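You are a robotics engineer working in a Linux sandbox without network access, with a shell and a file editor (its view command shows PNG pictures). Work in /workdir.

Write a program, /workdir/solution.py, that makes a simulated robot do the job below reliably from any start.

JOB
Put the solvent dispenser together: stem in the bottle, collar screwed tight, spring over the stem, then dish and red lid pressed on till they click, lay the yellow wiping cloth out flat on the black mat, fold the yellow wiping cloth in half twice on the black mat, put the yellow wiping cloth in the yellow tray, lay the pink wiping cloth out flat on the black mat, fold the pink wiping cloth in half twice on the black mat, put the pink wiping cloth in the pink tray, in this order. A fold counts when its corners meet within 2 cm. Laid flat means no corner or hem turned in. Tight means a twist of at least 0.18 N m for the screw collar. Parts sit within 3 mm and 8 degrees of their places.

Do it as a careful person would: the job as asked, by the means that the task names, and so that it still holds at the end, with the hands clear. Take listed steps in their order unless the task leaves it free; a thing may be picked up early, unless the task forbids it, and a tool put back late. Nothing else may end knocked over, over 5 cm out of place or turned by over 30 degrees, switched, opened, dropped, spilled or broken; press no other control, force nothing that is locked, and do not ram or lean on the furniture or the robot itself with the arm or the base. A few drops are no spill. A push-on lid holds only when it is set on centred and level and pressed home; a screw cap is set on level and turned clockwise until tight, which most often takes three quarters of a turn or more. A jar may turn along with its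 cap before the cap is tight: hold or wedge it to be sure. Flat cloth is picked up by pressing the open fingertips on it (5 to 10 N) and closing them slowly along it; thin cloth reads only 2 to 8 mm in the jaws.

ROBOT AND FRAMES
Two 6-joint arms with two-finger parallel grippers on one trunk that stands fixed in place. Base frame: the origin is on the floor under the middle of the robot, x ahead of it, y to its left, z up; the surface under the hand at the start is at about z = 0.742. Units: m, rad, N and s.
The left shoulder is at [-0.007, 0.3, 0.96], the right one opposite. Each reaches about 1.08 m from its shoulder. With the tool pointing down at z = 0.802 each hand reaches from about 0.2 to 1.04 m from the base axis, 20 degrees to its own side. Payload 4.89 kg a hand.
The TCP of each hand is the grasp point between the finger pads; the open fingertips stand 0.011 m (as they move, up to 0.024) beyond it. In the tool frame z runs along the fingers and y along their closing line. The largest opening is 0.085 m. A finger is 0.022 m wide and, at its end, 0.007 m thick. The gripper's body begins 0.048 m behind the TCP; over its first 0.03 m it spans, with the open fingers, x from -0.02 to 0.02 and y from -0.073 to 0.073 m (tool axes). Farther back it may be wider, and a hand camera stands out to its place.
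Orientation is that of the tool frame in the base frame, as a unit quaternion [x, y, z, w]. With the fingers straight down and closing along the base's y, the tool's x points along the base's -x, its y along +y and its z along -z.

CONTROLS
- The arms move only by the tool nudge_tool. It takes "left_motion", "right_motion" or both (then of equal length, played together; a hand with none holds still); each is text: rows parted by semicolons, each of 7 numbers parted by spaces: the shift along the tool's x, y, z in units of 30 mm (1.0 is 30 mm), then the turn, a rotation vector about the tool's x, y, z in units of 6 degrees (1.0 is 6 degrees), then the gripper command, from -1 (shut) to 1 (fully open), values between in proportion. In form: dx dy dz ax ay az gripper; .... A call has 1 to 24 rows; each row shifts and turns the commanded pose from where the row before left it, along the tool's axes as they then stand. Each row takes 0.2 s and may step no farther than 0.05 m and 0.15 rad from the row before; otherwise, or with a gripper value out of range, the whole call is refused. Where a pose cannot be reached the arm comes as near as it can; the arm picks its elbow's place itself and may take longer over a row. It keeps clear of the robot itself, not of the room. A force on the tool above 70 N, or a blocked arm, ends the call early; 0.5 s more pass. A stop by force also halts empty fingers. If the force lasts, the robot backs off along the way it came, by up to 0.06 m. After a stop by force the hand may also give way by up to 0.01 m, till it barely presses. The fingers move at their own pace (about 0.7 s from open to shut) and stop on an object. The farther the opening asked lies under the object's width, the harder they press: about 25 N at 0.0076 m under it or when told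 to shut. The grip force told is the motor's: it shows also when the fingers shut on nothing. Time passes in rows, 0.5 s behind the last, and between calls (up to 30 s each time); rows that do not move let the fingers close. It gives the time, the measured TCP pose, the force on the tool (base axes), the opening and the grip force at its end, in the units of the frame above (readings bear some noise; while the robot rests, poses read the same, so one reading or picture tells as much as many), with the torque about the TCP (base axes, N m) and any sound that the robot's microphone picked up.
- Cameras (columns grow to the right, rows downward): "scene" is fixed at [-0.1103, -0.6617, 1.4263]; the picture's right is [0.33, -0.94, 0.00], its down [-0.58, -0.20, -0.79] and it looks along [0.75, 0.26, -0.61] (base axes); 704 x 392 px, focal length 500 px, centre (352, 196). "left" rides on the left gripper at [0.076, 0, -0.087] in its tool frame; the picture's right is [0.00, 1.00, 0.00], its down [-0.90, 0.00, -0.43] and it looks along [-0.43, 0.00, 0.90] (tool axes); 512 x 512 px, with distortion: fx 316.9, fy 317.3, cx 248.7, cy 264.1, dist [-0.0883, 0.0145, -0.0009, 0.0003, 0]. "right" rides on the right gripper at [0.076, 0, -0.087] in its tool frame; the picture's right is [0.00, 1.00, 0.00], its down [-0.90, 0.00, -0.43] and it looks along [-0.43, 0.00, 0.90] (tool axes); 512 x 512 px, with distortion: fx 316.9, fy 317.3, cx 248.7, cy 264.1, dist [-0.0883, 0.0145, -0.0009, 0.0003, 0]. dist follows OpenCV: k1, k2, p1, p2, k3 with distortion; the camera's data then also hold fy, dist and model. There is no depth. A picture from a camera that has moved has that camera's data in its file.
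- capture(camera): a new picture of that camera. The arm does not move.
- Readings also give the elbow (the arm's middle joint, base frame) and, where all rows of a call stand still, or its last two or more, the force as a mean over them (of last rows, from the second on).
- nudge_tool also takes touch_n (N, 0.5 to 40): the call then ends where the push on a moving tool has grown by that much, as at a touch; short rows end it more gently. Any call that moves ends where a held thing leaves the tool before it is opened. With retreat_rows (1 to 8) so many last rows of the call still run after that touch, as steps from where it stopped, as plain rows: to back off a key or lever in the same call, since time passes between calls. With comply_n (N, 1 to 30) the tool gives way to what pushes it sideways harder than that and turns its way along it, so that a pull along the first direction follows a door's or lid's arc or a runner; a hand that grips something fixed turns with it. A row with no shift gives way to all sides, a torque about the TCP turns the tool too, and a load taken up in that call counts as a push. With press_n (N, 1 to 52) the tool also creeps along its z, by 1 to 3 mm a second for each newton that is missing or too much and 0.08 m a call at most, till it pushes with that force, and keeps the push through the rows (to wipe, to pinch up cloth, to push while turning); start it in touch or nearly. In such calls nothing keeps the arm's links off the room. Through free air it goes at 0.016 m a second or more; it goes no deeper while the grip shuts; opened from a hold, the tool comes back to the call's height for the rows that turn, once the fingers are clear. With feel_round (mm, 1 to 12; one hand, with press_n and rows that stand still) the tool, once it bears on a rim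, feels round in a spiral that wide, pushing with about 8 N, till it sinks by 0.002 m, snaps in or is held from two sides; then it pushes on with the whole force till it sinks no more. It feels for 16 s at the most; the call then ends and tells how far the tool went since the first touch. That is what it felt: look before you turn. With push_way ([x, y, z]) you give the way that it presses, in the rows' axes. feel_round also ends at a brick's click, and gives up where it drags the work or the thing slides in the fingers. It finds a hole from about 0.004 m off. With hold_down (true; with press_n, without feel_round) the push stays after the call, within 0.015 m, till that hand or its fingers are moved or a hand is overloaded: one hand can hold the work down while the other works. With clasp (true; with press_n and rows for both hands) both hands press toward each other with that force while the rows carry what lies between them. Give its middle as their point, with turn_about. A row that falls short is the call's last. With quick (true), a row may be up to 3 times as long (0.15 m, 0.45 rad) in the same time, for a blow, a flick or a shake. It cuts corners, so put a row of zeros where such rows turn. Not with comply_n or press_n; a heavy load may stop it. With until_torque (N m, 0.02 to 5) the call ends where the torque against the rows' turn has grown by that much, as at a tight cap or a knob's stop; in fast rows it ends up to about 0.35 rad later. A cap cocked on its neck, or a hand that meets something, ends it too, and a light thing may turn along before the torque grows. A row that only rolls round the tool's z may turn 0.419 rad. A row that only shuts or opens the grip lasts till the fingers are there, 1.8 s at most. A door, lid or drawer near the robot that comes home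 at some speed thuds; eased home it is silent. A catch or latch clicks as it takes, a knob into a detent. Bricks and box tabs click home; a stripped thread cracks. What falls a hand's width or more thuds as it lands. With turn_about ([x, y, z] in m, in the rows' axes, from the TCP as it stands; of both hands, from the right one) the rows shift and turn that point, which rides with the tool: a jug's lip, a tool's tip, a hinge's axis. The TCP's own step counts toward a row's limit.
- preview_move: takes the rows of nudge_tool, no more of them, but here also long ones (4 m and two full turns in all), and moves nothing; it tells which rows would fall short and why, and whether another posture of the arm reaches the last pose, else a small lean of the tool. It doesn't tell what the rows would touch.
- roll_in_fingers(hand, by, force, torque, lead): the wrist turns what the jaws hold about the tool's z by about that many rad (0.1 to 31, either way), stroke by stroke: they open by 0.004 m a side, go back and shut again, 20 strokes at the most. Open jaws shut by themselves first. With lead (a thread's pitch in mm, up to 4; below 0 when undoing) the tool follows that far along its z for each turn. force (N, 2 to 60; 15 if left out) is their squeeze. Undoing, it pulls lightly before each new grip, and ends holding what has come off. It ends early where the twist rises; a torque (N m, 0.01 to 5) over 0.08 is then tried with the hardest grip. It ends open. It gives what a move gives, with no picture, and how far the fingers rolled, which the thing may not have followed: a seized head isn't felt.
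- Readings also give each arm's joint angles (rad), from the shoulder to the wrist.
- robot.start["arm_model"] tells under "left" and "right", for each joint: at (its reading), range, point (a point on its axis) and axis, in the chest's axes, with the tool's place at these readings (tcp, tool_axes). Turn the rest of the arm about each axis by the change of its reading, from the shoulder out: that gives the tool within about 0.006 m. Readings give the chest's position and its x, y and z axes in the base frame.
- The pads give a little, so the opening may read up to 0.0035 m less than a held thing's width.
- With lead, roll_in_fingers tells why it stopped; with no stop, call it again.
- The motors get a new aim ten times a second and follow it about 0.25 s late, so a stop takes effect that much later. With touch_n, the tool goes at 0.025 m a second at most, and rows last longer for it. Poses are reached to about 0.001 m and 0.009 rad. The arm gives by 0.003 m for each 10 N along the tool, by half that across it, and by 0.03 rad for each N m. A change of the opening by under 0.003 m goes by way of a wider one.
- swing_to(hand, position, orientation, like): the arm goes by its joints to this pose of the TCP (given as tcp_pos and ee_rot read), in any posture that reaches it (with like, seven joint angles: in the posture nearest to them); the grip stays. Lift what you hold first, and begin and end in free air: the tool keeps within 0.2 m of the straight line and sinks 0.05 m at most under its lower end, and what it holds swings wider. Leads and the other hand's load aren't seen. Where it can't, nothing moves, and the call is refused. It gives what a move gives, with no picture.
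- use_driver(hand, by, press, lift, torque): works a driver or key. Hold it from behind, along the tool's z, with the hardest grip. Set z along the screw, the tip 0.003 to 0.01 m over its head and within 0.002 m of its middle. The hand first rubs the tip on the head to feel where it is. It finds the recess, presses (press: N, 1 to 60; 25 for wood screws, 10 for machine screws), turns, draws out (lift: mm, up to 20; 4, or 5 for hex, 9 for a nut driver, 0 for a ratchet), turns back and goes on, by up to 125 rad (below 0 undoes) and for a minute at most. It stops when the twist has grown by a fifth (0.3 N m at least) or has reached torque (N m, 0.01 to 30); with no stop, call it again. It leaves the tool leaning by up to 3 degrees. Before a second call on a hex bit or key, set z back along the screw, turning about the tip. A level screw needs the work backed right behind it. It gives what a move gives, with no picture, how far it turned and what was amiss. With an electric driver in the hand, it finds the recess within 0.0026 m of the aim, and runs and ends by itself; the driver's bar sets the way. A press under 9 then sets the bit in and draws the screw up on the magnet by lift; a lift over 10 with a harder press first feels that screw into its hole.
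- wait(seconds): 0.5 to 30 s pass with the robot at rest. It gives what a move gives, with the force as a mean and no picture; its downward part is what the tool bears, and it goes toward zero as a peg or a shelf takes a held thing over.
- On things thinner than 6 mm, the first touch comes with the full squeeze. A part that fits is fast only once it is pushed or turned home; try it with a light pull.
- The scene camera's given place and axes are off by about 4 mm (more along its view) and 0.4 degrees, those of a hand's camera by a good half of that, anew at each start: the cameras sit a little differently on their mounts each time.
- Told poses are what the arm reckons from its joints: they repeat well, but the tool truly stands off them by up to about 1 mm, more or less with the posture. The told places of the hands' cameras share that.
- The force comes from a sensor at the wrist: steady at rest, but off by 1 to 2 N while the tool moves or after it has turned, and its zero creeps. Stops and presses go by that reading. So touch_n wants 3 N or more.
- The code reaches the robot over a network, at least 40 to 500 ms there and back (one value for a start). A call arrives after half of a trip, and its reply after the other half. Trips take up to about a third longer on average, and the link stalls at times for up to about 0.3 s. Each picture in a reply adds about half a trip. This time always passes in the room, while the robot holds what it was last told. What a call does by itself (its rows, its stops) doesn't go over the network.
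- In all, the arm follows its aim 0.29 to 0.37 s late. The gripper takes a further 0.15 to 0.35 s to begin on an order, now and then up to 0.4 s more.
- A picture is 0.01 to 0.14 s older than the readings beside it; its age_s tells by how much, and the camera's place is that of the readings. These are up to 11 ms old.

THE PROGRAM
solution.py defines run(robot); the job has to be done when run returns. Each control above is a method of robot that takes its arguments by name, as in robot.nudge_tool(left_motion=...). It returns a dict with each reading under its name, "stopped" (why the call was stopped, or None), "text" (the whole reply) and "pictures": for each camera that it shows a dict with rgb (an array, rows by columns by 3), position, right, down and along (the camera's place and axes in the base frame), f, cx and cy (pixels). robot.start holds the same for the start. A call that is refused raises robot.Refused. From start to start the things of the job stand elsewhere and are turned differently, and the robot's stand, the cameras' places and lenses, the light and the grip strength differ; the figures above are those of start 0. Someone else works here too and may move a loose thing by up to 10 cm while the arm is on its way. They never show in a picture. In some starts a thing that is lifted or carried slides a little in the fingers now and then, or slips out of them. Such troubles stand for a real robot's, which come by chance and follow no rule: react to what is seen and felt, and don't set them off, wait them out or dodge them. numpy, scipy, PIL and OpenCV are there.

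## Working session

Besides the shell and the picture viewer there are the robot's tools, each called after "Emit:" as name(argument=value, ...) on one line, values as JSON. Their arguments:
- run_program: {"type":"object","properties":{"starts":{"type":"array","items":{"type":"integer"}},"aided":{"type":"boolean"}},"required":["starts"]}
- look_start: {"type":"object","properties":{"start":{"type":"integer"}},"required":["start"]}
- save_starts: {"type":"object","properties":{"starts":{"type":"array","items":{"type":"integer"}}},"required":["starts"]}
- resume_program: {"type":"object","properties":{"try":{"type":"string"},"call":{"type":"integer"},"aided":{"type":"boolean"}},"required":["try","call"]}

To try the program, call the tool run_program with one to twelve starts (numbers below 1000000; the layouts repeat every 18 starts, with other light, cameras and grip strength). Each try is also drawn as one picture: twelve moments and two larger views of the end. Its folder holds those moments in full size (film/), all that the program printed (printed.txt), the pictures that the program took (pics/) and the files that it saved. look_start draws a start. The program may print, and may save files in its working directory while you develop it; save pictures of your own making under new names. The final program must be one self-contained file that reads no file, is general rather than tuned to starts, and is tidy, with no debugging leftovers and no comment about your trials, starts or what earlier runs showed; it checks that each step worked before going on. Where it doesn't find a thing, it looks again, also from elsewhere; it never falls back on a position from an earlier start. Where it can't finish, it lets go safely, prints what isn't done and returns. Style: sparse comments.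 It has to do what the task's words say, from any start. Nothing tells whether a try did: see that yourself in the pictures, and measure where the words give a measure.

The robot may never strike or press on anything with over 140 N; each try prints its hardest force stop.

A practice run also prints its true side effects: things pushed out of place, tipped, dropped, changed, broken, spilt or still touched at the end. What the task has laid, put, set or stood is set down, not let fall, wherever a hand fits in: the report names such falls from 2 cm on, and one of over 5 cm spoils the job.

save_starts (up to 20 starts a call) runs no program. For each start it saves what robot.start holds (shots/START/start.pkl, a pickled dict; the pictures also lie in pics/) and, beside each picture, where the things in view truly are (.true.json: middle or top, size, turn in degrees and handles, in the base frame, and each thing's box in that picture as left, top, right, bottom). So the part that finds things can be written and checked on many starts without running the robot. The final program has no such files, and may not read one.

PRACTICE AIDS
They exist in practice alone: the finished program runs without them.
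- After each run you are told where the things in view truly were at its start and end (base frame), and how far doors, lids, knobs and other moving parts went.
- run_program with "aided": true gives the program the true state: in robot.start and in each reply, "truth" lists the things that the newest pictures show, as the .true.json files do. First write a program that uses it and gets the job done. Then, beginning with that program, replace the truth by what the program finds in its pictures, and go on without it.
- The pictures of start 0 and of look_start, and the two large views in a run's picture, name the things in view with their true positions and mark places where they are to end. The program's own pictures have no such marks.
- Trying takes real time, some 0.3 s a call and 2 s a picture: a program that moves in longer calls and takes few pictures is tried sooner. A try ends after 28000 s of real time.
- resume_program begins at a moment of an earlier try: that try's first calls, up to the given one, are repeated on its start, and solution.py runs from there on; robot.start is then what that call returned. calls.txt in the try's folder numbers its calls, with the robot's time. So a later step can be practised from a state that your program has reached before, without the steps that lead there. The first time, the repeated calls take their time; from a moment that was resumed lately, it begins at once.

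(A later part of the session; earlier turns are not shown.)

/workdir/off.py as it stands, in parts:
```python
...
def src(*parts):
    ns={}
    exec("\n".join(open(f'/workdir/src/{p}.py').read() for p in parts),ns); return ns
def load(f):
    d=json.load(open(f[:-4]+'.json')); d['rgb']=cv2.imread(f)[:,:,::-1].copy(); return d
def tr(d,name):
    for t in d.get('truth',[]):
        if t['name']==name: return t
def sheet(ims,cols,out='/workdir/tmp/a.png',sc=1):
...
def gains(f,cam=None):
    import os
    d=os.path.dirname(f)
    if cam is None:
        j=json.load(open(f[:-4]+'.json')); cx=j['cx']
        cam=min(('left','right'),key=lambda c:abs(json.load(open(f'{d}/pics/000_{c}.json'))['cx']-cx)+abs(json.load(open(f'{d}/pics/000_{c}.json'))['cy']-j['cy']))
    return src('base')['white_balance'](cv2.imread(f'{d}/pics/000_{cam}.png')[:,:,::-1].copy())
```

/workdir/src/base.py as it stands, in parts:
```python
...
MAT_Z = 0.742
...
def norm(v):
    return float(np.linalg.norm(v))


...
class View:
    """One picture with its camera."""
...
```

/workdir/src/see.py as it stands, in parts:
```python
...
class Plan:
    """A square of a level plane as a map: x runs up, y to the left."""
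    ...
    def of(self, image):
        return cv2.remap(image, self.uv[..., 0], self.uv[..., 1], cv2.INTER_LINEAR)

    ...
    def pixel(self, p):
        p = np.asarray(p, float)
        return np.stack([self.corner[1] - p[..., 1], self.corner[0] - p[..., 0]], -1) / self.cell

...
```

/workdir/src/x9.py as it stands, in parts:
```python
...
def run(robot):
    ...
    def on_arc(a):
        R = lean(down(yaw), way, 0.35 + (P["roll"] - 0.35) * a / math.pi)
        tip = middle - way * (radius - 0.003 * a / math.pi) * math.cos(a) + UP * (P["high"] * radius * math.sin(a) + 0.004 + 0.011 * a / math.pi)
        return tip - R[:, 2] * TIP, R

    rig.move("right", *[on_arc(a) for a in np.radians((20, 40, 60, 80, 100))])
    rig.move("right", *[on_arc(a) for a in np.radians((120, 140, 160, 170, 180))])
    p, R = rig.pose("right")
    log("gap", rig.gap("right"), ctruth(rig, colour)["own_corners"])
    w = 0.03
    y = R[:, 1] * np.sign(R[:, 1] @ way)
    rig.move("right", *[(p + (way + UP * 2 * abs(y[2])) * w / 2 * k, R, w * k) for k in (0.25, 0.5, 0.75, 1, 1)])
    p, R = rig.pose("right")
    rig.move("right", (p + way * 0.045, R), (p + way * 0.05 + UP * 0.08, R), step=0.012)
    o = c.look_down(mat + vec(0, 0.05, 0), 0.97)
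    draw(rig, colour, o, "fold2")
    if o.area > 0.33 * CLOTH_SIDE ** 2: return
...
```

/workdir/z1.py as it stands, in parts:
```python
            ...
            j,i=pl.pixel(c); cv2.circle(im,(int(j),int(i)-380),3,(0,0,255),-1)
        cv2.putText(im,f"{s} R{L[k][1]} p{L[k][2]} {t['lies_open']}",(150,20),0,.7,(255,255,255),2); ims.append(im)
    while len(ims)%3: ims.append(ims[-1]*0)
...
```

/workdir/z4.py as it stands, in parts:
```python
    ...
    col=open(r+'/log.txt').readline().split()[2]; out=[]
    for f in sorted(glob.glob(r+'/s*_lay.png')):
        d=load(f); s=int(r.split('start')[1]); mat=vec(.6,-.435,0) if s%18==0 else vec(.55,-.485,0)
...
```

```bash
cd /workdir && cat src/disp.py src/x4.py
```

```text
HOVER_Z = 0.915
SHAFT_Z = 0.863
STEM_GRIP = -0.046
STEM_PITCH = math.radians(60)


def clearance(points, cylinders):
    """The least distance from the points to upright cylinders (centre, radius, top)."""
    c = np.array([(p[0], p[1], r, top) for p, r, top in cylinders])
    side = np.linalg.norm(points[:, None, :2] - c[:, :2], axis=-1) - c[:, 2]
    above = points[:, None, 2] - c[:, 3]
    return float(np.where((side > 0) & (above > 0), np.hypot(side, above), np.maximum(side, above)).min())


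class Dispenser:
    """Puts the dispenser together with the right hand."""

    def __init__(self, rig, mat):
        self.rig, self.mat = rig, mat
        self.neck = self.post = None
        self.top = NECK_Z
        self.loose = ["stem", "collar", "spring", "dish", "lid"]
        self.fitted = []
        self.places = {}
        self.tip_way = self.width = 0.0
        self.soft = []

    def go(self, *marks, **options):
        return self.rig.move("right", *marks, **options)

    def travel(self, p, R, opening=None):
        """Rises clear of the bottle and goes to a pose above the table."""
        now, held = self.rig.pose("right")
        clear = max(HOVER_Z, self.top + 0.05)
        marks = [self.rig.leaning("right", at(now, clear), held, self.rig.gap("right"))] if now[2] < clear - 0.01 else []
        return self.go(*marks, self.rig.leaning("right", p, R) + (() if opening is None else (opening,)))

    def floor(self, p):
        return MAT_Z if np.abs(p - self.mat)[:2].max() < MAT_SIDE / 2 + 0.01 else TABLE_Z

    def towers(self, margin=0.0):
        out = []
        if self.neck is not None:
            out += [(self.neck, 0.028 + margin, 0.815), (self.neck, (0.015 if self.top == NECK_Z else 0.022) + margin, self.top)]
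        if self.post is not None:
            out.append((self.post, 0.015 + margin, POST_Z))
        return out

    def obstacles(self, but):
        out = self.towers() + [(p, 0.004, 0.775) for p in self.soft]
        for name, p in self.places.items():
            if name == "stem" and but != name:
                out += [(p + heading(self.tip_way) * s, 0.008, 0.765) for s in np.linspace(-0.055, 0.055, 8)]
            elif name != but:
                out.append((p, PARTS[name][0], TABLE_Z + PARTS[name][1]))
        return out

    def spot(self, view, name, near, half):
        """Notes where the picture shows the part, if it does."""
        if name == "stem":
            p, way, score = find_stem(view, near, half, self.towers(0.003))
            if score > 0.42:
                self.places[name], self.tip_way = p, way
            return score > 0.42
        p, score = find_part(view, name, near, half, self.towers(0.003))
        if score > 0.52:
            self.places[name] = p
        return score > 0.52

    def survey(self, wanted):
        """Looks over the table from one place after another till the wanted things are found."""
        middle = self.mat + vec(0.2, 0.05, 0)
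        for dx, dy, z, yaw in ((0.19, 0.0, 1.06, 0), (0.25, 0.16, 1.02, 0), (0.29, -0.08, 1.0, 0), (0.0, 0.05, 1.06, 0),
                               (0.3, 0.05, 1.0, 1.5), (0.3, 0.1, 1.0, -1.5), (0.05, -0.12, 1.0, 0), (0.05, 0.25, 1.0, 0)):
            self.travel(at(self.mat + vec(dx, dy, 0), z), down(yaw), GAP_MAX)
            view = self.rig.look("right")
            if self.rig.wall == math.inf:
                self.rig.wall = find_wall(view, self.mat) or math.inf; log("wall", self.rig.wall - self.mat[0])
            if self.neck is None:
                p, score = find_bottle(view, middle, 0.25)
                self.neck = at(p, NECK_Z) if score > 0.55 else None
            if self.post is None:
                p, score = find_post(view, middle, 0.25)
                self.post = p if score > 0.8 else None
            for name in self.loose:
                if name not in self.places:
                    self.spot(view, name, middle, 0.33)
            if self.neck is not None and self.post is not None and self.rig.wall < math.inf and all(name in self.places for name in wanted):
                return
        if self.neck is None or any(name not in self.places for name in wanted):
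            raise Trouble("not all parts of the dispenser were found")

    def calibrate(self):
        """Sees the neck from three sides, which also tells how the camera sits on its mount."""
        for _ in range(3):
            seen, effects = [], []
            for yaw, beyond in ((-1.5, 0.0), (0.0, 0.0), (1.5, 0.0), (1.5, 0.075)):
                self.travel(at(self.neck + heading(yaw) * beyond, 0.925), down(yaw), GAP_MAX)
                view = self.rig.look("right")
                p, score = find_bottle(view, self.neck, 0.12)
                p, fit = edge_fit(view, at(p, NECK_Z), [(-view.shades.light, 0.011, NECK_Z, 0, 0.3)], 0.005)
                if score > 0.4 and fit > 0.7:
                    ray = p - view.pos
                    seen.append(p[:2])
                    effects.append(np.c_[np.eye(2), np.c_[np.eye(2), -ray[:2] / ray[2]] @ self.rig.pose("right")[1]])
                    self.neck = p
            if len(seen) == 4:
                x = np.linalg.lstsq(np.vstack(effects), np.concatenate(seen), rcond=None)[0]
                log("calib", x, np.vstack(effects) @ x - np.concatenate(seen))
                if np.abs(np.vstack(effects) @ x - np.concatenate(seen)).max() < 0.001 and norm(x[2:]) < 0.012:
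                    self.neck = at(x, NECK_Z)
                    self.rig.bias["right"] += x[2:]
                    return
            self.neck = None
            self.survey(())
        raise Trouble("the bottle's neck was not found")

    def grasps(self, name):
        """Ways to take a part: (cost, TCP, orientation, opening, width)."""
        p = self.places[name]
        floor = self.floor(p)
        if name != "stem":
            width = 2 * PARTS[name][0]
            for yaw in np.radians(np.arange(-165, 166, 15)):
                for pitch in np.radians((0, 6, -6, 12, -12, 18, -18)):
                    R = down(yaw, pitch)
                    tip = at(p, floor + (0.005 if name == "dish" else 0.003) + 0.011 * abs(math.sin(pitch)))
                    tip += at(R[:, 2], 0) * 0.007
                    yield 0.1 * abs(yaw) + 3 * abs(pitch), tip - R[:, 2] * tip_length(width), R, width + 0.016, width
            return
        axis = heading(self.tip_way) * math.cos(STEM_SLOPE) - UP * math.sin(STEM_SLOPE)
        middle = at(p, floor + 0.011)
        R = down(wrap(self.tip_way + math.pi), STEM_PITCH + STEM_SLOPE - math.pi / 2)
        yield 0.0, middle + axis * STEM_GRIP - R[:, 2] * (tip_length(0.012) - 0.007), R, 0.036, 0.012
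        for yaw in (wrap(self.tip_way), wrap(self.tip_way + math.pi)):
            for pitch in np.radians((0, 10, -10, 20, -20)):
                for roll in np.radians((0, 8, -8, 16, -16)):
                    R = down(yaw, pitch, roll)
                    for along, width in ((-0.044, 0.012), (-0.012, 0.021)):
                        cost = 0.6 + 0.1 * abs(yaw) + abs(pitch) + 2 * abs(roll) + 0.2 * (width > 0.02)
                        yield cost, middle + axis * along - R[:, 2] * (tip_length(width) - 0.006), R, width + 0.02, width

    def choose(self, name):
        obstacles = self.obstacles(name)
        ranked = []
        for cost, p, R, opening, width in self.grasps(name):
            room = clearance(p + hand_points(opening) @ R.T, obstacles)
            if abs(angles(R)[0]) < 2.95:
                ranked.append((cost + 150 * max(0.0, 0.01 - room) + 400 * max(0.0, 0.002 - room), p, R, opening, width))
        for grasp in sorted(ranked, key=lambda g: g[0]):
            if all(self.rig.reaches("right", grasp[1] + UP * dz, grasp[2], grasp[3]) for dz in (0, 0.03)):
                return grasp[1:]
        raise Trouble("the %s lies out of reach" % name)

    def examine(self, name):
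        """Looks at the part from above its noted place; true if it still lies there."""
        before = self.places.pop(name)
        view = self.rig.look("right")
        if not self.spot(view, name, before, 0.03) and not self.spot(view, name, before, 0.13):
            return False
        if name != "stem":
            self.places[name], fit = refine_part(view, name, self.places[name], self.floor(self.places[name]))
            if fit < 0.35:
                del self.places[name]
                return False
        plan = Plan(view, self.places[name], 0.1, 0.76, 0.008)
        cloth = (plan.of(view.shades.pink) > 0.7) & plan.seen & ~plan.behind(self.towers(0.004))
        self.soft = list(plan.P[cloth])
        return norm((self.places[name] - before)[:2]) < 0.025

    def pick(self, name):
        """Takes the part; returns the pose in which it was gripped."""
        rig = self.rig
        for _ in range(8):
            if name not in self.places:
                self.survey([name])
            p, R, opening, width = self.choose(name)
            self.travel(at(self.places[name], HOVER_Z - 0.02), down(angles(R)[0]), GAP_MAX)
            if not self.examine(name):
                continue
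            p, R, opening, width = self.choose(name)
            self.go(rig.leaning("right", at(p, HOVER_Z - 0.02), R, opening) + (opening,), (p + UP * 0.03, R))
            if not self.go((p, R), step=0.01, touch_n=8) and abs(rig.grip("right", 0) - width + 0.001) < 0.003:
                tell(rig, "picked " + name)
                self.width = rig.gap("right")
                return rig.pose("right")
            tell(rig, "missed " + name)
            rig.grip("right", opening)
            self.go((p + UP * 0.03, R))
        raise Trouble("the %s could not be picked up" % name)

    def lift(self, p, R):
        return self.go((p + UP * 0.03, R), self.rig.leaning("right", at(p, max(HOVER_Z, self.top + 0.05)), R, 0.05))

    def holds(self):
        return abs(self.rig.gap("right") - self.width) < 0.003

    def relay_stem(self, p, R):
        """Lays the stem on a free part of the mat, its tip toward the robot's side."""
        centre = self.places.pop("stem")
        others = self.obstacles("stem")
        spots = [self.mat + vec(dx, dy, 0) for dx in (-0.08, -0.02) for dy in (0, -0.07, 0.07)]
        spot = max(spots, key=lambda s: min(0.1, clearance(s[None], others)))
        yaw = angles(R)[0]
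        spins = [wrap(way - self.tip_way) for way in np.radians(np.arange(100, 261, 10))]
        spin = min(spins, key=lambda a: abs(yaw + a) + 0.3 * abs(a))
        Z = turn(UP * spin)
        goal = at(spot + Z @ (p - centre), p[2] + MAT_Z - self.floor(centre))
        if self.lift(p, R) or self.go((at(goal, HOVER_Z), Z @ R), (goal + UP * 0.012, Z @ R)):
            return self.lost("stem")
        self.go((goal - UP * 0.001, Z @ R), step=0.005, touch_n=4)
        self.rig.grip("right", 0.04)
        self.places["stem"], self.tip_way = spot, wrap(self.tip_way + spin)

    def aim(self, R):
        """Measures where the bottle stands now, by what is on top of it."""
        for attempt in range(5):
            z = max(0.935, self.top + 0.07) + 0.04 * (attempt % 2)
            if self.travel(at(self.neck + vec(0.035, 0, 0), z), R):
                continue
            view = self.rig.look("right")
            keep(self.rig, "aim")
            p, fit = edge_fit(view, self.neck, top_edges(view, self.fitted), 0.008)
            log("aim", self.fitted[-1:], p, fit)
            if fit > 0.45 and norm(p - self.neck) < 0.007:
                self.neck = p
                return view
            self.neck = p if fit > 0.45 else at(find_white(view, self.neck, 0.13)[0], NECK_Z)
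        raise Trouble("the bottle was not found again")

    def done(self, name, top):
        self.fitted.append(name)
        self.loose.remove(name)
        self.places.pop(name, None)
        self.top = top

    def lost(self, name):
        log("LOST", name)
        self.places.pop(name, None)
        self.rig.grip("right", GAP_MAX)

    def put_stem(self):
        rig = self.rig
        for _ in range(7):
            p, R = self.pick("stem")
            if abs(angles(R)[1] + math.pi / 2 - STEM_PITCH - STEM_SLOPE) > 0.015:
                self.relay_stem(p, R)
                continue
            rig.look("right"); keep(rig, "gripstem"); inhand(rig, "stem")
            if not self.lift(p, R) and self.insert_stem():
                return self.done("stem", SHAFT_Z)
            self.lost("stem")
        raise Trouble("the stem could not be put in the bottle")

    def insert_stem(self):
        rig = self.rig
        upright = down(0.0, STEM_PITCH)
        for _ in range(3):
            self.aim(down(0.0))
            seat = self.neck + UP * (-0.026 - STEM_GRIP) - upright[:, 2] * (tip_length(0.012) - 0.007)
            self.go((seat + UP * 0.115, down(0.0, 0.4)), (seat + UP * 0.105, upright))
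            if not self.holds():
                return False
            rig.look("right"); keep(rig, "overstem"); inhand(rig, "stem")
            touched = self.go((seat - UP * 0.003, upright), step=0.008, touch_n=5)
            tell(rig, "stem in"); log("seat", seat)
            if touched and rig.pose("right")[0][2] < seat[2] + 0.025:
                rig.grip("right", 0.045)
                self.go((seat + UP * 0.02 - upright[:, 2] * 0.03, upright), (seat + UP * 0.08 - upright[:, 2] * 0.04, upright))
                return True
            self.go((seat + UP * 0.11, upright))
        raise Trouble("the stem does not go into the bottle")

    def bring(self, name, meets, rests):
        """Takes a round part and lowers it over the bottle, from where its foot meets it to where it rests."""
        rig = self.rig
        for _ in range(4):
            p, R = self.pick(name)
            centre = self.places.pop(name)
            rig.look("right"); keep(rig, "grip" + name); inhand(rig, name)
            offset = turn(UP * -angles(R)[0]) @ (p - at(centre, self.floor(centre))) * vec(1, 0, 1)
            if self.lift(p, R):
                self.lost(name)
                continue
            R = down(0.0, angles(R)[1])
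            for _ in range(3):
                if self.holds():
                    self.aim(R); inhand(rig, name)
                if not self.holds():
                    break
                if self.lower(R, offset, meets, rests):
                    return
            else:
                raise Trouble("the %s does not go on" % name)
            self.lost(name)
        raise Trouble("the %s slips out of the fingers" % name)

    def lower(self, R, offset, meets, rests):
        rig = self.rig
        snaps = rig.snaps

        def height():
            return rig.pose("right")[0][2] - offset[2] - rests

        self.go((at(self.neck, 0.895) + offset, R), (at(self.neck, meets + 0.005) + offset, R), step=0.025)
        for force, options in ((8, {}), (8, {}), (10, {"feel_round": 3})):
            if not self.holds():
                return False
            touched = self.go((at(self.neck, rests - 0.011) + offset, R), step=0.004, touch_n=5)
            tell(rig, "sink %.4f" % height())
            if not touched and rig.snaps == snaps:
                break
            if height() > 0.002:
                rig.press("right", force, **options)
                tell(rig, "feel %.4f" % height())
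                rig.ease("right")
            if height() < 0.002 or rig.snaps > snaps:
                return self.holds()
        self.go((at(rig.pose("right")[0], 0.9 + offset[2]), R))
        return False

    def tighten(self):
        """Turns the collar while pressing the bottle on the table, so that it does not turn along."""
        rig = self.rig
        force, stroke = 8, 1.35
        for _ in range(7):
            rig.grip("right", 0.054)
            axis = at(self.neck, 0.85)
            yaw, idle = angles(rig.pose("right")[1])[0], rig.twist("right")
            start = 2.7 if yaw < 1 else -1.0
            self.go((axis + UP * 0.006, down(yaw)), (axis + UP * 0.006, down(start)))
            self.go((axis, down(start)))
            idle = np.polyfit((yaw, start), (idle, rig.twist("right")), 1)
            if abs(rig.grip("right", 0) - 2 * PARTS["collar"][0]) > 0.004:
                break
            rig.press("right", force); tell(rig, "press")
            yaw, twist = start, 0.0
            while yaw - stroke > -2.75 and twist < 0.24:
                rig.roll("right", stroke, force)
                p, R = rig.pose("right")
                yaw = angles(R)[0]
                tell(rig, "turn %.2f" % (rig.twist("right") - np.polyval(idle, yaw)))
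                # Lower than this, the fingertips would rub on the bottle's shoulder.
                if p[2] < 0.841:
                    break
                twist = rig.twist("right") - np.polyval(idle, yaw)
                if twist > 0.1:
                    force, stroke = min(max(force + 4, 16), 28), 0.6
            self.neck = at(rig.pose("right")[0], NECK_Z)
            rig.ease("right")
            if twist >= 0.24:
                return
        raise Trouble("the collar could not be screwed tight")

    def push_home(self, name, rests, snaps):
        """Presses on the top with the shut fingertips till it has clicked or stands at its height."""
        rig = self.rig
        z = rests + tip_length(0)
        for _ in range(2):
            self.aim(down())
            if rig.snaps > snaps:
                return
            self.go((at(self.neck, z + 0.03), down(), 0), (at(self.neck, z + 0.015), down()), step=0.01)
            if self.go((at(self.neck, z - 0.003), down()), step=0.005, touch_n=4):
                tell(rig, "touch")
                for force in (15, 28, 40):
                    if rig.snaps == snaps:
                        rig.press("right", force, rows=5); tell(rig, "push %.4f" % (rig.pose("right")[0][2] - z))
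            rig.ease("right")
            self.go((at(self.neck, z + 0.04), down()))
            rig.grip("right", GAP_MAX)
        if rig.snaps == snaps:
            raise Trouble("the %s did not click" % name)

    def assemble(self):
        rig = self.rig
        self.survey(self.loose)
        self.calibrate()
        self.put_stem()
        self.bring("collar", 0.847, 0.8255)
        self.tighten()
        rig.grip("right", 0.06)
        self.done("collar", SHAFT_Z); things(rig, "bottle", "collar")
        self.bring("spring", 0.863, 0.838)
        rig.grip("right", 0.04)
        self.done("spring", SHAFT_Z)
        for name, meets, rests, top in (("dish", 0.863, 0.8575, 0.8763), ("lid", 0.876, 0.866, 0.88)):
            snaps = rig.snaps
            self.bring(name, meets, rests)
            rig.grip("right", 2 * PARTS[name][0] + 0.018)
            self.done(name, top)
            self.push_home(name, top, snaps); things(rig, "bottle", name)


def find_the_mat(rig):
    for x, y, z in ((0.52, -0.41, 1.17), (0.6, -0.3, 1.2), (0.6, -0.5, 1.2)):
        rig.play({"left": [(vec(0.36, 0.25, 1.05), down())], "right": [(vec(x, y, z), down(0, -0.2), GAP_MAX)]})
        mat = find_mat(rig.look("right"))
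        if mat is not None:
            return mat
    raise Trouble("the black mat was not found")


def run(robot):
    rig = Rig(robot)
    try:
        Dispenser(rig, find_the_mat(rig)).assemble()
        log("DONE")
    except Trouble as t:
        log("TROUBLE", t)
```

```bash
cd /workdir && cat src/see.py
```

```text
def ramp(x, lo, hi):
    return np.clip((x - lo) / (hi - lo), 0, 1)


class Shades:
    """How much each pixel of a picture looks like each material, from 0 to 1."""

    def __init__(self, rgb):
        f = cv2.GaussianBlur(rgb.astype(np.float32), (0, 0), 0.7)
        r, g, b = f[..., 0] + 4, f[..., 1] + 4, f[..., 2] + 4
        light = (r + g + b) / 3
        green = (g - np.maximum(r, b)) / light
        upper = np.s_[:290]
        table = (green[upper] > 0.09) & (light[upper] > 70)
        level = np.percentile(light[upper][table], 70) if table.mean() > 0.03 else 2.6 * np.median(light[upper])
        self.light = light / level
        spread = (f.max(-1) - f.min(-1)) / (f.max(-1) + 15)
        plain = ramp(spread, 0.3, 0.2) * ramp((g - (r + b) / 2) / light, 0.15, 0.07)
        self.table = ramp(green, 0.04, 0.1)
        self.metal = plain * ramp(self.light, 0.45, 0.65)
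        self.black = plain * ramp(self.light, 0.6, 0.48)
        self.white = plain * ramp(self.light, 0.8, 1.0)
        self.grey = plain * ramp(self.light, 0.9, 0.75) * ramp(self.light, 0.25, 0.35)
        self.deep = -np.log(self.light).astype(np.float32)
        self.warm = (r - g) / level
        self.red = ramp((r - np.maximum(g, b)) / r, 0.42, 0.6) * ramp(self.light, 0.2, 0.35)
        self.bronze = ramp((g - b) / r, 0.1, 0.3) * ramp(g / r, 0.84, 0.74) * ramp(g / r, 0.35, 0.45)
        self.yellow = ramp((np.minimum(r, g) - b) / r, 0.15, 0.45) * ramp(g / r, 1.15, 1.03)
        self.pink = ramp((r - g) / r, 0.08, 0.22) * ramp((b - g) / r, 0.0, 0.06)


class Plan:
    """A square of a level plane as a map: x runs up, y to the left."""

    def __init__(self, view, centre, half, z, cell):
        n = int(2 * half / cell) + 1
        self.view, self.cell, self.z = view, cell, z
        self.corner = vec(centre[0] + half, centre[1] + half)
        self.P = self.world(np.stack(np.meshgrid(np.arange(n), np.arange(n)), -1))
        self.uv = view.project(self.P).astype(np.float32)
        self.seen = self.of(view.free) > 0.99

    def of(self, image):
        return cv2.remap(image, self.uv[..., 0], self.uv[..., 1], cv2.INTER_LINEAR)

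    def world(self, ji):
        ji = np.asarray(ji, float)
        x, y = self.corner[0] - ji[..., 1] * self.cell, self.corner[1] - ji[..., 0] * self.cell
        return np.stack([x, y, np.full(x.shape, self.z)], -1)

    def pixel(self, p):
        p = np.asarray(p, float)
        return np.stack([self.corner[1] - p[..., 1], self.corner[0] - p[..., 0]], -1) / self.cell

    def ring(self, image, inner, outer):
        """The mean of a map over a ring round each of its points."""
        n = int(outer / self.cell) + 1
        d = np.hypot(*np.ogrid[-n:n + 1, -n:n + 1]) * self.cell
        k = np.clip((outer - d) / self.cell + 0.5, 0, 1)
        if inner:
            k *= np.clip((d - inner) / self.cell + 0.5, 0, 1)
        return cv2.filter2D(image.astype(np.float32), -1, k / k.sum(), borderType=cv2.BORDER_CONSTANT)

    def behind(self, towers):
        """Where upright cylinders (centre, radius, top) hide the plane."""
        mask = np.zeros(self.seen.shape, np.uint8)
        eye = self.view.pos
        for centre, radius, top in towers:
            for z in np.linspace(TABLE_Z, top, 14):
                k = (eye[2] - self.z) / (eye[2] - z)
                j, i = self.pixel(eye + k * (at(centre, z) - eye))
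                cv2.circle(mask, (round(j), round(i)), round(k * radius / self.cell), 1, -1)
        return mask > 0

    def best(self, score):
        i, j = np.unravel_index(np.argmax(score), score.shape)
        return self.P[i, j].copy(), float(score[i, j])


def edge_fit(view, centre, edges, span=0.004):
    """Shifts a centre till circles round it lie on edges: (image, radius, top z, height of the wall, cap)."""
    a = np.arange(60) * math.pi / 30
    out = np.stack([np.cos(a), np.sin(a), 0 * a], -1)
    far = out @ (centre - view.pos) > 0
    for reach in (span, span / 6):
        g = np.linspace(-reach, reach, 17)
        tries = at(centre, 0) + np.stack(np.meshgrid(g, g, [0]), -1).reshape(-1, 1, 3)
        score = 0
        for image, radius, top, wall, cap in edges:
            P = tries + np.where(far, top, top - wall)[:, None] * UP
            step = view.sample(image, P + out * (radius - 0.001)) - view.sample(image, P + out * (radius + 0.001))
            score = score + np.clip(step / cap, -1, 1).mean(1)
        weight = np.exp((score - score.max()) / 0.01)
        centre = at(weight @ tries[:, 0] / weight.sum(), centre[2])
    return centre, float(score.max())


PARTS = {"collar": (0.0195, 0.018), "spring": (0.009, 0.017), "dish": (0.021, 0.019), "lid": (0.0235, 0.016)}
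NECK_Z = 0.832
POST_Z = 0.825
STEM_SHAPE = ((-0.057, -0.028, 0.006), (-0.028, -0.026, 0.015), (-0.026, -0.005, 0.0105), (-0.005, 0.005, 0.007),
              (0.005, 0.057, 0.003))
STEM_SLOPE = math.radians(8)


def find_mat(view):
    plan = Plan(view, view.pos + vec(0.2, 0, 0), 0.45, MAT_Z, 0.002)
    s = view.shades
    dark = ((plan.of(s.light + s.table + s.yellow + s.pink) < 0.62) & plan.seen).astype(np.uint8)
    dark = cv2.morphologyEx(dark, cv2.MORPH_OPEN, np.ones((5, 5)))
    for c in sorted(cv2.findContours(dark, cv2.RETR_LIST, cv2.CHAIN_APPROX_NONE)[0], key=cv2.contourArea)[::-1][:5]:
        filled = cv2.drawContours(np.zeros_like(dark), [c], 0, 1, -1)
        filled = cv2.morphologyEx(filled, cv2.MORPH_OPEN, np.ones((41, 41)))
        if filled.any():
            middle, size, _ = cv2.minAreaRect(cv2.findNonZero(filled))
            if all(abs(side * plan.cell - MAT_SIDE) < 0.03 for side in size):
                return plan.world(middle)
    return None


def find_wall(view, mat):
    """Where the table ends behind the mat, if the picture shows it."""
    plan = Plan(view, mat + vec(0.4, 0, 0), 0.2, TABLE_Z, 0.002)
    seen = plan.seen.sum(1)
    table = (plan.of(view.shades.table) * plan.seen).sum(1) > 0.4 * np.maximum(seen, 40)
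    last = np.argmax(table)
    return plan.P[last, 0, 0] if last > 5 and seen[last - 5] > 40 else None


def find_bottle(view, near, half):
    plan = Plan(view, near, half, NECK_Z - 0.004, 0.001)
    s = view.shades
    white = plan.of(s.white) * plan.seen
    deep = plan.of(np.clip(s.deep, -0.3, 0.9))
    score = plan.ring(white, 0.0115, 0.02) * np.clip(plan.ring(deep, 0, 0.007) - plan.ring(deep, 0.0115, 0.015), 0, 0.6) / 0.6
    return plan.best(score)


def find_white(view, near, half):
    """Roughly where the bottle stands, whatever is on it."""
    plan = Plan(view, near, half + 0.04, 0.8, 0.002)
    white = plan.of(view.shades.metal) * plan.seen
    filled = np.maximum(white, 0.7 * plan.of(1 - view.shades.table) * plan.seen)
    return plan.best(plan.ring(white, 0.02, 0.028) + plan.ring(filled, 0, 0.02) - 1.5 * plan.ring(white, 0.04, 0.05))


def top_edges(view, fitted):
    """The circles by which the bottle is measured when these parts are on it."""
    s = view.shades
    if "lid" in fitted:
        return [(s.warm, 0.0235, 0.879, 0.016, 0.5)]
    if "dish" in fitted:
        return [(1 - s.table, 0.021, 0.8755, 0, 0.8), (s.metal, 0.021, 0.8755, 0, 1.4)]
    if "collar" in fitted:
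        return [(-s.light, 0.0195, 0.838, 0.018, 0.35)]
    if "stem" in fitted:
        return [(1 - s.table, 0.028, 0.813, 0.07, 0.8)]
    return [(-s.light, 0.011, NECK_Z, 0, 0.3)]


def find_post(view, near, half):
    plan = Plan(view, near, half, POST_Z, 0.001)
    s = view.shades
    deep = plan.of(np.clip(s.deep, 0, 2))
    hole = np.clip(plan.ring(deep, 0, 0.009) - plan.ring(deep, 0.012, 0.0145), 0, 0.6) / 0.6
    free = np.clip(2 * plan.ring(plan.of(s.table), 0.017, 0.021), 0, 1)
    return plan.best(plan.ring(plan.of(s.grey) * plan.seen, 0.0115, 0.0145) * hole * free)


def find_part(view, name, near, half, towers, floor=MAT_Z - 0.001):
    """The likeliest place of a round part, and how well it fits."""
    radius, height = PARTS[name]
    s = view.shades
    plan = Plan(view, near, half + 0.03, floor + height * (0.55 if name in ("spring", "lid") else 0.95), 0.001)
    seen = plan.seen & ~plan.behind(towers)
    image = plan.of({"collar": s.black, "spring": s.bronze, "dish": s.metal, "lid": s.red}[name])
    inside = plan.ring(image * seen, 0.008 if name == "collar" else radius * 0.5 * (name == "spring"), radius - 0.001)
    outside = plan.ring(image * plan.seen, radius + 0.005, radius + 0.010)
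    score = inside - outside
    if name == "collar":
        deep = plan.of(np.clip(s.deep, 0.7, 3))
        hole = plan.ring(deep, 0, 0.005) - plan.ring(deep, 0.008, 0.016)
        score = ramp(inside, 0.6, 0.95) * np.maximum(np.tanh((hole - 0.1) / 0.4), ramp(score, 0.5, 0.9))
    if name == "spring":
        score = 1.4 * inside - 2 * outside - 2 * plan.ring(plan.of(s.yellow), 0.015, 0.022)
    if name == "dish":
        score = inside * (1 - 1.5 * outside)
    return plan.best(score * (np.abs(plan.P - near)[..., :2].max(-1) <= half))


def refine_part(view, name, centre, floor):
    radius, height = PARTS[name]
    s, top = view.shades, floor + height
    edges = {"collar": [(s.deep, 0.0065, top, 0, 0.7), (1 - s.table, radius, top, height, 1)],
             "spring": [(s.warm, radius, top, height, 0.3)],
             "dish": [(s.metal, radius, top, 0, 1)],
             "lid": [(s.warm, radius, top, height, 0.6)]}[name]
    return edge_fit(view, centre, edges, 0.006)


def stem_marks():
    """Points (along, across) inside the stem's outline and beside it, with their weights."""
    inside, outside = [], []
    for a, b, r in STEM_SHAPE:
        for s in np.arange(a + 0.001, b, 0.002):
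            inside += [(s, k * (r - 0.0015)) for k in (-1, 0, 1)]
            outside += [(s, k * (r + 0.003)) for k in (-1, 1)]
    outside += [(e, k * 0.002) for e in (-0.060, -0.061, -0.062, 0.060, 0.061, 0.062) for k in (-1, 1)]
    return np.array(inside + outside), np.r_[[1 / len(inside)] * len(inside), [-1.2 / len(outside)] * len(outside)]


def find_stem(view, near, half, towers):
    """The middle of the lying stem, the bearing of its tip, and how well it fits."""
    plan = Plan(view, near, half + 0.06, 0.752, 0.002)
    shade = view.shades.metal * (0.6 + 0.4 * view.shades.white)
    image = plan.of(cv2.GaussianBlur(shade, (0, 0), 0.7)) * (plan.seen & ~plan.behind(towers))
    marks, weights = stem_marks()
    found = []
    for a in np.radians(np.arange(0, 360, 5)):
        offset = marks[:, :1] * heading(a) + marks[:, 1:] * heading(a + math.pi / 2)
        k = np.zeros((71, 71), np.float32)
        np.add.at(k, tuple(np.round(35 - offset[:, :2] / plan.cell).astype(int).T), weights)
        score = cv2.filter2D(image, -1, k, borderType=cv2.BORDER_CONSTANT)
        found.append(plan.best(score * (np.abs(plan.P - near)[..., :2].max(-1) <= half)) + (a,))
    centre, _, a = max(found, key=lambda f: f[1])
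    for reach, sweep in ((0.004, 0.07), (0.0012, 0.02)):
        g = np.linspace(-reach, reach, 9)
        tries = at(centre, 0.752) + np.stack(np.meshgrid(g, g, [0]), -1).reshape(-1, 1, 3)
        found = []
        for b in a + np.linspace(-sweep, sweep, 7):
            axis = heading(b) * math.cos(STEM_SLOPE) - UP * math.sin(STEM_SLOPE)
            score = view.sample(shade, tries + marks[:, :1] * axis + marks[:, 1:] * heading(b + math.pi / 2)) @ weights
            found.append((tries[np.argmax(score), 0], b, float(score.max())))
        centre, a, best = max(found, key=lambda f: f[2])
    return centre, wrap(a), best
```

```bash
cd /workdir && cat off.py z6.py | head -70; ls runs | sed 's/_start.*//' | sort | uniq -c | tr '\n' ' '; ls runs/018_start319; grep -n "passed its limit\|limit" runs/018_start319/trace.txt runs/018_start391/trace.txt | cut -c1-260
```

```text
import json,glob,sys,cv2,numpy as np
def src(*parts):
    ns={}
    exec("\n".join(open(f'/workdir/src/{p}.py').read() for p in parts),ns); return ns
def load(f):
    d=json.load(open(f[:-4]+'.json')); d['rgb']=cv2.imread(f)[:,:,::-1].copy(); return d
def tr(d,name):
    for t in d.get('truth',[]):
        if t['name']==name: return t
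def sheet(ims,cols,out='/workdir/tmp/a.png',sc=1):
    H=max(a.shape[0] for a in ims);W=max(a.shape[1] for a in ims)
    M=np.zeros(((len(ims)+cols-1)//cols*H,cols*W,3),np.uint8)
    for i,a in enumerate(ims):
        if a.ndim==2: a=np.dstack([a]*3)
        M[i//cols*H:i//cols*H+a.shape[0],i%cols*W:i%cols*W+a.shape[1]]=a
    if sc!=1: M=cv2.resize(M,None,fx=sc,fy=sc,interpolation=cv2.INTER_AREA if sc<1 else cv2.INTER_CUBIC)
    cv2.imwrite(out,M[:,:,::-1])

def gains(f,cam=None):
    import os
    d=os.path.dirname(f)
    if cam is None:
        j=json.load(open(f[:-4]+'.json')); cx=j['cx']
        cam=min(('left','right'),key=lambda c:abs(json.load(open(f'{d}/pics/000_{c}.json'))['cx']-cx)+abs(json.load(open(f'{d}/pics/000_{c}.json'))['cy']-j['cy']))
    return src('base')['white_balance'](cv2.imread(f'{d}/pics/000_{cam}.png')[:,:,::-1].copy())
from off import *
import re,ast
ns=src('base','see','csee'); globals().update(ns)
for r in sorted(glob.glob('runs/018_*')):
    L=open(r+'/log.txt').read().split('\n')
    k=[i for i,l in enumerate(L) if 'T fold1' in l]
    if not k: continue
    k=k[0]
    C=lambda l: np.array(ast.literal_eval(l[l.index('[['):l.index(']]')+2]))
    f=C(L[k]); flat=C([l for l in L[:k] if l.startswith('  T')][-1]); hang=C([l for l in L[:k] if l.startswith('  S')][-1])
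    T=[l for l in open(r+'/trace.txt') if "'press_n': 7" in l]
    t=float([l for l in L[:k] if l.startswith('closed')][-1].split()[-1])
    o=[]
    for h,sg in (('l',1),('r',-1)):
        l=[x for x in T if x.split()[1]==h and abs(float(x.split()[0])-t)<.05][0]
        p,e=[np.array(ast.literal_eval(m)) for m in re.findall(r'\[[^\]]*\]',l)[:2]]
        tip=p+down(*e)[:,2]*.0237
        idx=np.argsort(-sg*flat[:,1])[:2]; idx=idx[np.argsort(flat[idx,0])]
        a,b=flat[idx]; u=unit(b-a)
        o.append("%s pinch %+.0f in %.0f pitch %.2f side %.0f gap %s hang %+.0f off %+.0f,%+.0f"%(h,1000*(tip-(a+b)/2)@u,1000*abs(np.cross(u,tip-a)[2]),e[1],1000*norm(b-a),l.split('gap')[1].split()[0],1000*(hang[idx[0],2]-hang[idx[1],2]),*(1000*(f[idx[0]]-f[idx[1]])[:2])))
    print(r[9:],' | '.join(o))
      1 002       1 003       1 004       4 005       8 006       4 007      12 008       4 009       1 010       1 011       6 012       1 013      12 014       8 015       8 016      12 017      12 018       1 019       1 020       1 021       1 022       1 023       1 024 calls.txt
film
film.png
log.txt
pics
printed.txt
s01_heap.json
s01_heap.png
s03_scan.json
s03_scan.png
s04_scan.json
s04_scan.png
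s05_scan.json
s05_scan.png
s06_scan.json
s06_scan.png
s08_scan.json
s08_scan.png
s09_scan.json
s09_scan.png
s10_scan.json
s10_scan.png
s11_scan.json
s11_scan.png
s13_scan.json
s13_scan.png
s14_scan.json
s14_scan.png
s15_scan.json
s15_scan.png
s16_scan.json
s16_scan.png
s19_lay.json
s19_lay.png
s21_lay.json
s21_lay.png
s23_wiped.json
s23_wiped.png
s26_fold1.json
s26_fold1.png
solution.py
trace.txt
v02_heap.png
v07_pre.png
v12_pre.png
v17_pre.png
v18_hang.png
v20_lay.png
v22_lay.png
v24_wiped.png
v25_hang.png
v27_fold1.png
runs/018_start319/trace.txt:110:205.0 r n7 [0.5385, -0.4876, 0.7687] [-0.0, 0.01, 0.0] F [-0.4, 0.3, 1.2] Tz -0.02 gap 0.0032 40.6 {'press_n': 20}  the force on the tool passed its limit at 70 ['stops so far: 1, the hardest at 70 N']
runs/018_start319/trace.txt:113:212.0 r n5 [0.539, -0.4876, 0.7685] [-0.0, 0.01, -0.0] F [0.2, 0.1, 3.6] Tz -0.01 gap 0.0108 2.9 {'press_n': 4}  the force on the tool passed its limit at 70 ['stops so far: 2, the hardest at 70 N']
runs/018_start391/trace.txt:94:181.7 r n7 [0.5426, -0.4942, 0.7688] [-0.03, -0.01, -0.0] F [-1.5, 0.4, 0.7] Tz -0.02 gap 0.0024 3.8 {'press_n': 20}  the force on the tool passed its limit at 70 ['stops so far: 1, the hardest at 70 N']
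```

```bash
cd /workdir && cat > z7.py <<'E'
from off import *
import re,os
ns=src('base','see','csee'); globals().update(ns)
ims=[]
for r in sorted(glob.glob('runs/%s_*'%sys.argv[1])):
    w=sorted(glob.glob(r+'/s*_wiped.png'))
    if not w: continue
    l=[f for f in sorted(glob.glob(r+'/s*_lay.png')) if f<w[0]][-1]
    for f in (l,w[0]):
        d=load(f); v=View(d,gains(f,'right'))
        mat=np.array(tr(d,'black mat')['top'])
        t=min([t for t in d['truth'] if 'cloth' in t['name']],key=lambda t:norm(np.array(t['centre'])-mat))
        C=np.array(t['own_corners']); near=C[np.argsort(C[:,0])[:2]].mean(0)
        pl=Plan(v,near,0.16,MAT_Z+.003,0.0007)
        im=pl.of(v.rgb).copy()
        for c in C: cv2.circle(im,tuple(int(x) for x in pl.pixel(c)),2,(0,0,255),-1)
        im=im[160:280].copy()
        cv2.putText(im,r[9:]+' %.2f'%t['lies_open']+' dx %.0f'%(1000*(near[0]-mat[0])),(150,15),0,.45,(0,0,0),1)
        ims.append(im)
sheet(ims,2)
E
python3 z7.py 018
```

```text
(no output)
```

View /workdir/tmp/a.png

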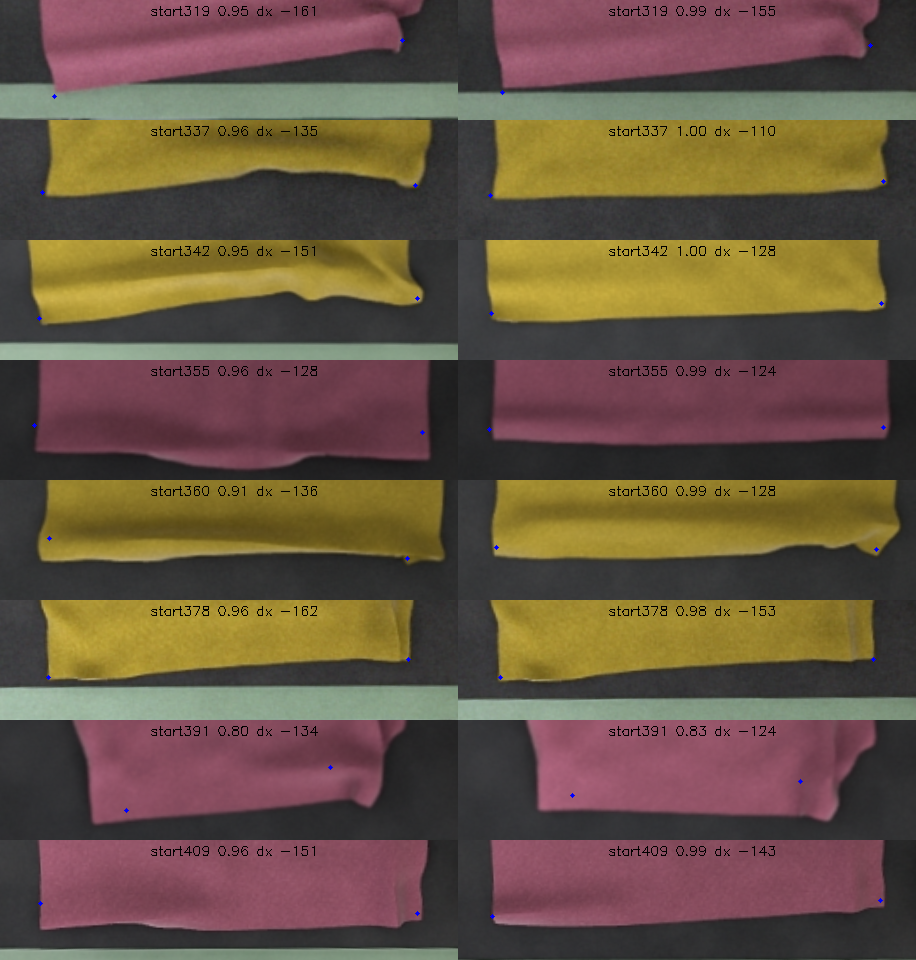

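```bash
cd /workdir && ls runs/021*/ | tr '\n' ' '; cat runs/021*/log.txt | cut -c1-250 | tail -12; cat > z8.py <<'E'
from off import *
ns=src('base','see','csee'); globals().update(ns)
ims=[]
fs=sorted(glob.glob('runs/021*/s*_end.png'))+sorted(glob.glob('runs/021*/s*_fold2.png'))+sorted(glob.glob('runs/018*/s*_end.png'))[:2]
for f in fs:
    d=load(f); ims.append(d['rgb'][:400,56:456]); print(f,[ (t['name'],t.get('top'),t.get('yaw'),t.get('size')) for t in d['truth'] if 'tray' in t['name']])
sheet(ims,4,sc=.8)
E
python3 z8.py
```

```text
calls.txt film film.png log.txt pics printed.txt s04_fold2.json s04_fold2.png s07_end.json s07_end.png solution.py trace.txt v01_peek.png v02_peek.png v03_peek.png v05_fold2.png v06_hang.png v08_end.png {'travel': 0.04, 'roll': -0.5, 'high': 0.9, 'travel2': 0.04, 'carry': 0.13}
touch 0.0005 [-0.1, -0.1, -0.1]
  at 0.0004 0.0205 [-0.1, -5.8, 5.6]
  at 0.0053 0.0053 [0.4, -3.4, 8.2]
gap 0.0044 [[0.654, -0.328, 0.773], [0.655, -0.35, 0.766], [0.661, -0.294, 0.743], [0.663, -0.297, 0.747]]
  T fold2 [[0.658, -0.297, 0.757], [0.659, -0.302, 0.757], [0.661, -0.294, 0.743], [0.663, -0.297, 0.747]] 0.26 0.762 
tray None {'name': 'pink tray', 'top': [0.766, -0.727, 0.744], 'size': [0.184, 0.184], 'yaw': -90.0}
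touch 0.0005 [0.4, 0.9, 1.1]
  at 0.0002 0.0205 [-0.6, -5.1, 4.8]
  at 0.0032 0.0032 [0.5, -3.7, 8.7]
  S hang [[0.643, -0.379, 0.75], [0.651, -0.396, 0.758], [0.648, -0.386, 0.743], [0.649, -0.385, 0.744]] 0.1 0.884
  T end [[0.821, -0.639, 0.757], [0.832, -0.66, 0.755], [0.827, -0.641, 0.745], [0.827, -0.64, 0.748]] 0.26 0.769 
runs/021_start396/s07_end.png [('pink tray', [0.766, -0.727, 0.744], -90.0, [0.184, 0.184]), ('pink tray', None, -90.0, [0.19, 0.19, 0.03]), ('yellow tray', None, -86.0, [0.19, 0.19, 0.03])]
runs/021_start396/s04_fold2.png [('yellow tray', [0.517, -0.729, 0.744], -86.0, [0.184, 0.184]), ('pink tray', [0.766, -0.727, 0.744], -90.0, [0.184, 0.184]), ('yellow tray', None, -86.0, [0.19, 0.19, 0.03]), ('pink tray', None, -90.0, [0.19, 0.19, 0.03])]
```

View /workdir/tmp/a.png

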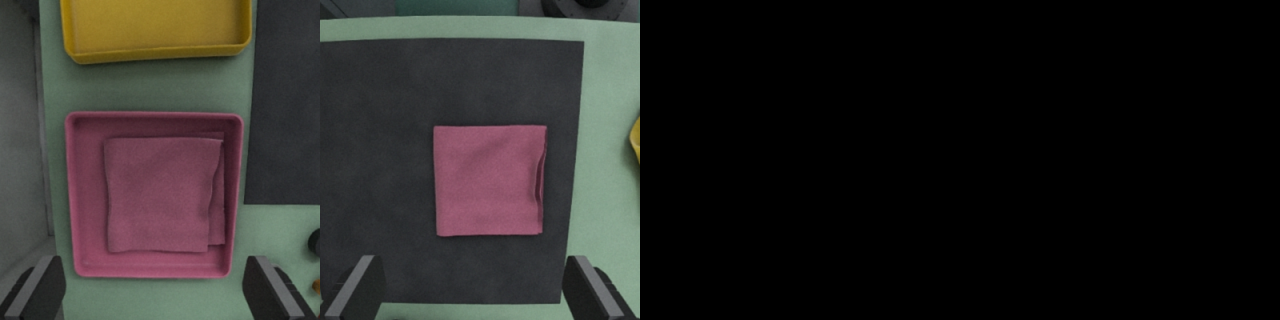

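```bash
cd /workdir && grep -l "out of reach" runs/01[4-9]*/trace.txt runs/02*/trace.txt; grep -h "out of reach" runs/01[4-9]*/trace.txt runs/02*/trace.txt | cut -c1-330 | head -5; grep -h "held" runs/01[678]*/trace.txt | cut -c1-200 | head -5; cat runs/018_start373/printed.txt | tail -5 | cut -c1-300; grep -n "stretch\|pinched" runs/018_start373/log.txt | cut -c1-200; sed -n 60,80p runs/018_start373/trace.txt | cut -c1-190
```

```text
runs/014_start45/trace.txt
runs/016_start139/trace.txt
runs/016_start157/trace.txt
runs/016_start162/trace.txt
runs/016_start175/trace.txt
runs/016_start180/trace.txt
runs/016_start193/trace.txt
runs/016_start198/trace.txt
runs/016_start216/trace.txt
runs/017_start270/trace.txt
runs/017_start301/trace.txt
runs/017_start324/trace.txt
runs/018_start319/trace.txt
runs/018_start337/trace.txt
runs/018_start342/trace.txt
runs/018_start355/trace.txt
runs/018_start360/trace.txt
runs/018_start378/trace.txt
runs/018_start391/trace.txt
runs/018_start409/trace.txt
runs/022_start396/trace.txt
180.9 r n5 [1.0228, -0.3732, 0.9712] [0.0, 0.29, 0.01] F [0.8, 0.5, -1.7] Tz 0.02 gap 0.041 26.9   ['right hand out of reach, approached as far as the arm can: row 1 (row 1: joint 3']
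21.7 l n7 [0.3881, 0.1285, 0.9625] [-0.99, 0.97, 0.0] F [1.5, 2.0, 4.1] Tz -0.16 gap 0.0851 0.0   ['left hand out of reach, approached as far as the arm can: row 6 (row 6: the arm ']
21.7 r n7 [0.501, -0.0402, 1.2711] [-1.2, 0.0, -0.0] F [0.3, 0.1, -0.7] Tz -0.05 gap 0.0016 33.6   ['left hand out of reach, approached as far as the arm can: row 6 (row 6: the arm ']
23.0 l n2 [0.388, 0.1284, 0.9623] [-0.99, 0.97, 0.0] F [1.5, 1.9, 4.4] Tz -0.13 gap 0.0851 0.1   ['left hand out of reach, approached as far as the arm can: row 1 (row 1: the arm ']
23.0 r n2 [0.5001, -0.0403, 1.2515] [-1.19, 0.0, 0.01] F [0.2, 0.1, 0.1] Tz -0.04 gap 0.0016 34.4   ['left hand out of reach, approached as far as the arm can: row 1 (row 1: the arm ']
166.8 l n1 [0.6776, -0.3273, 0.7765] [-1.95, 0.42, 0.01] F [0.2, 0.1, 0.0] Tz -0.01 gap 0.0023 41.5   the held thing left the tool; the commanded  
166.8 r n1 [0.5762, -0.5891, 0.7763] [1.2, -0.0, -0.01] F [0.1, 0.7, -0.6] Tz -0.02 gap 0.0 34.1   the held thing left the tool; the commanded  
172.5 r n4 [0.5934, -0.4343, 0.8686] [0.01, 0.0, 0.0] F [0.4, -0.6, -0.3] Tz -0.02 gap 0.0 26.5   the held thing left the tool; the commanded  
96.0 l n9 [0.4786, -0.4014, 0.8012] [-1.04, 0.05, 0.0] F [-0.3, 0.4, -0.5] Tz 0.0 gap 0.0 18.0   the held thing left the tool; the commanded  
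96.0 r n9 [0.6009, -0.6054, 0.8013] [2.11, -0.0, -0.0] F [0.4, -0.5, 0.5] Tz -0.02 gap 0.002 15.4   the held thing left the tool; the commanded  
4:pinched [0.0025]
13:stretch 0.2439 0.2989 True [0.2, -1.6, -0.3] [0.0, 1.0, 0.3]
19:pinched [0.0013, 0.002]
20:stretch 0.2367 0.2878 False [0.3, -0.1, -0.2] [0.0, 0.7, -0.2]
104.2 l n23 [0.4454, -0.3413, 0.7696] [-1.57, 0.0, 0.0] F [1.0, 0.5, -0.8] Tz 0.03 gap 0.0 17.4   
104.2 r n23 [0.4446, -0.6288, 0.7696] [1.57, 0.0, 0.0] F [0.4, -0.8, -0.2] Tz 0.02 gap 0.0015 15.0   
106.3 l n6 [0.407, -0.3418, 0.765] [-1.57, 0.0, 0.0] F [3.5, 0.6, 1.8] Tz -0.01 gap 0.032 0.2 {'press_n': 3}  
106.3 r n6 [0.4059, -0.6286, 0.7673] [1.57, 0.0, 0.0] F [1.0, 0.1, 0.9] Tz -0.01 gap 0.0325 0.5 {'press_n': 3}  
107.9 l n4 [0.4065, -0.3417, 0.9139] [-1.57, 0.0, -0.0] F [0.3, 1.0, -0.1] Tz 0.02 gap 0.0315 0.1   
107.9 r n4 [0.4055, -0.6273, 0.9169] [1.57, -0.01, 0.0] F [0.0, 0.3, -0.1] Tz -0.03 gap 0.032 0.1   
111.3 l n12 [0.4505, 0.1495, 1.0015] [-1.1, 0.3, 0.0] F [0.0, -0.7, 0.1] Tz 0.01 gap 0.0853 0.0   
111.3 r n12 [0.5602, -0.4864, 1.0607] [0.0, -0.2, 0.0] F [1.2, -0.4, -0.4] Tz -0.08 gap 0.0848 0.1   
```

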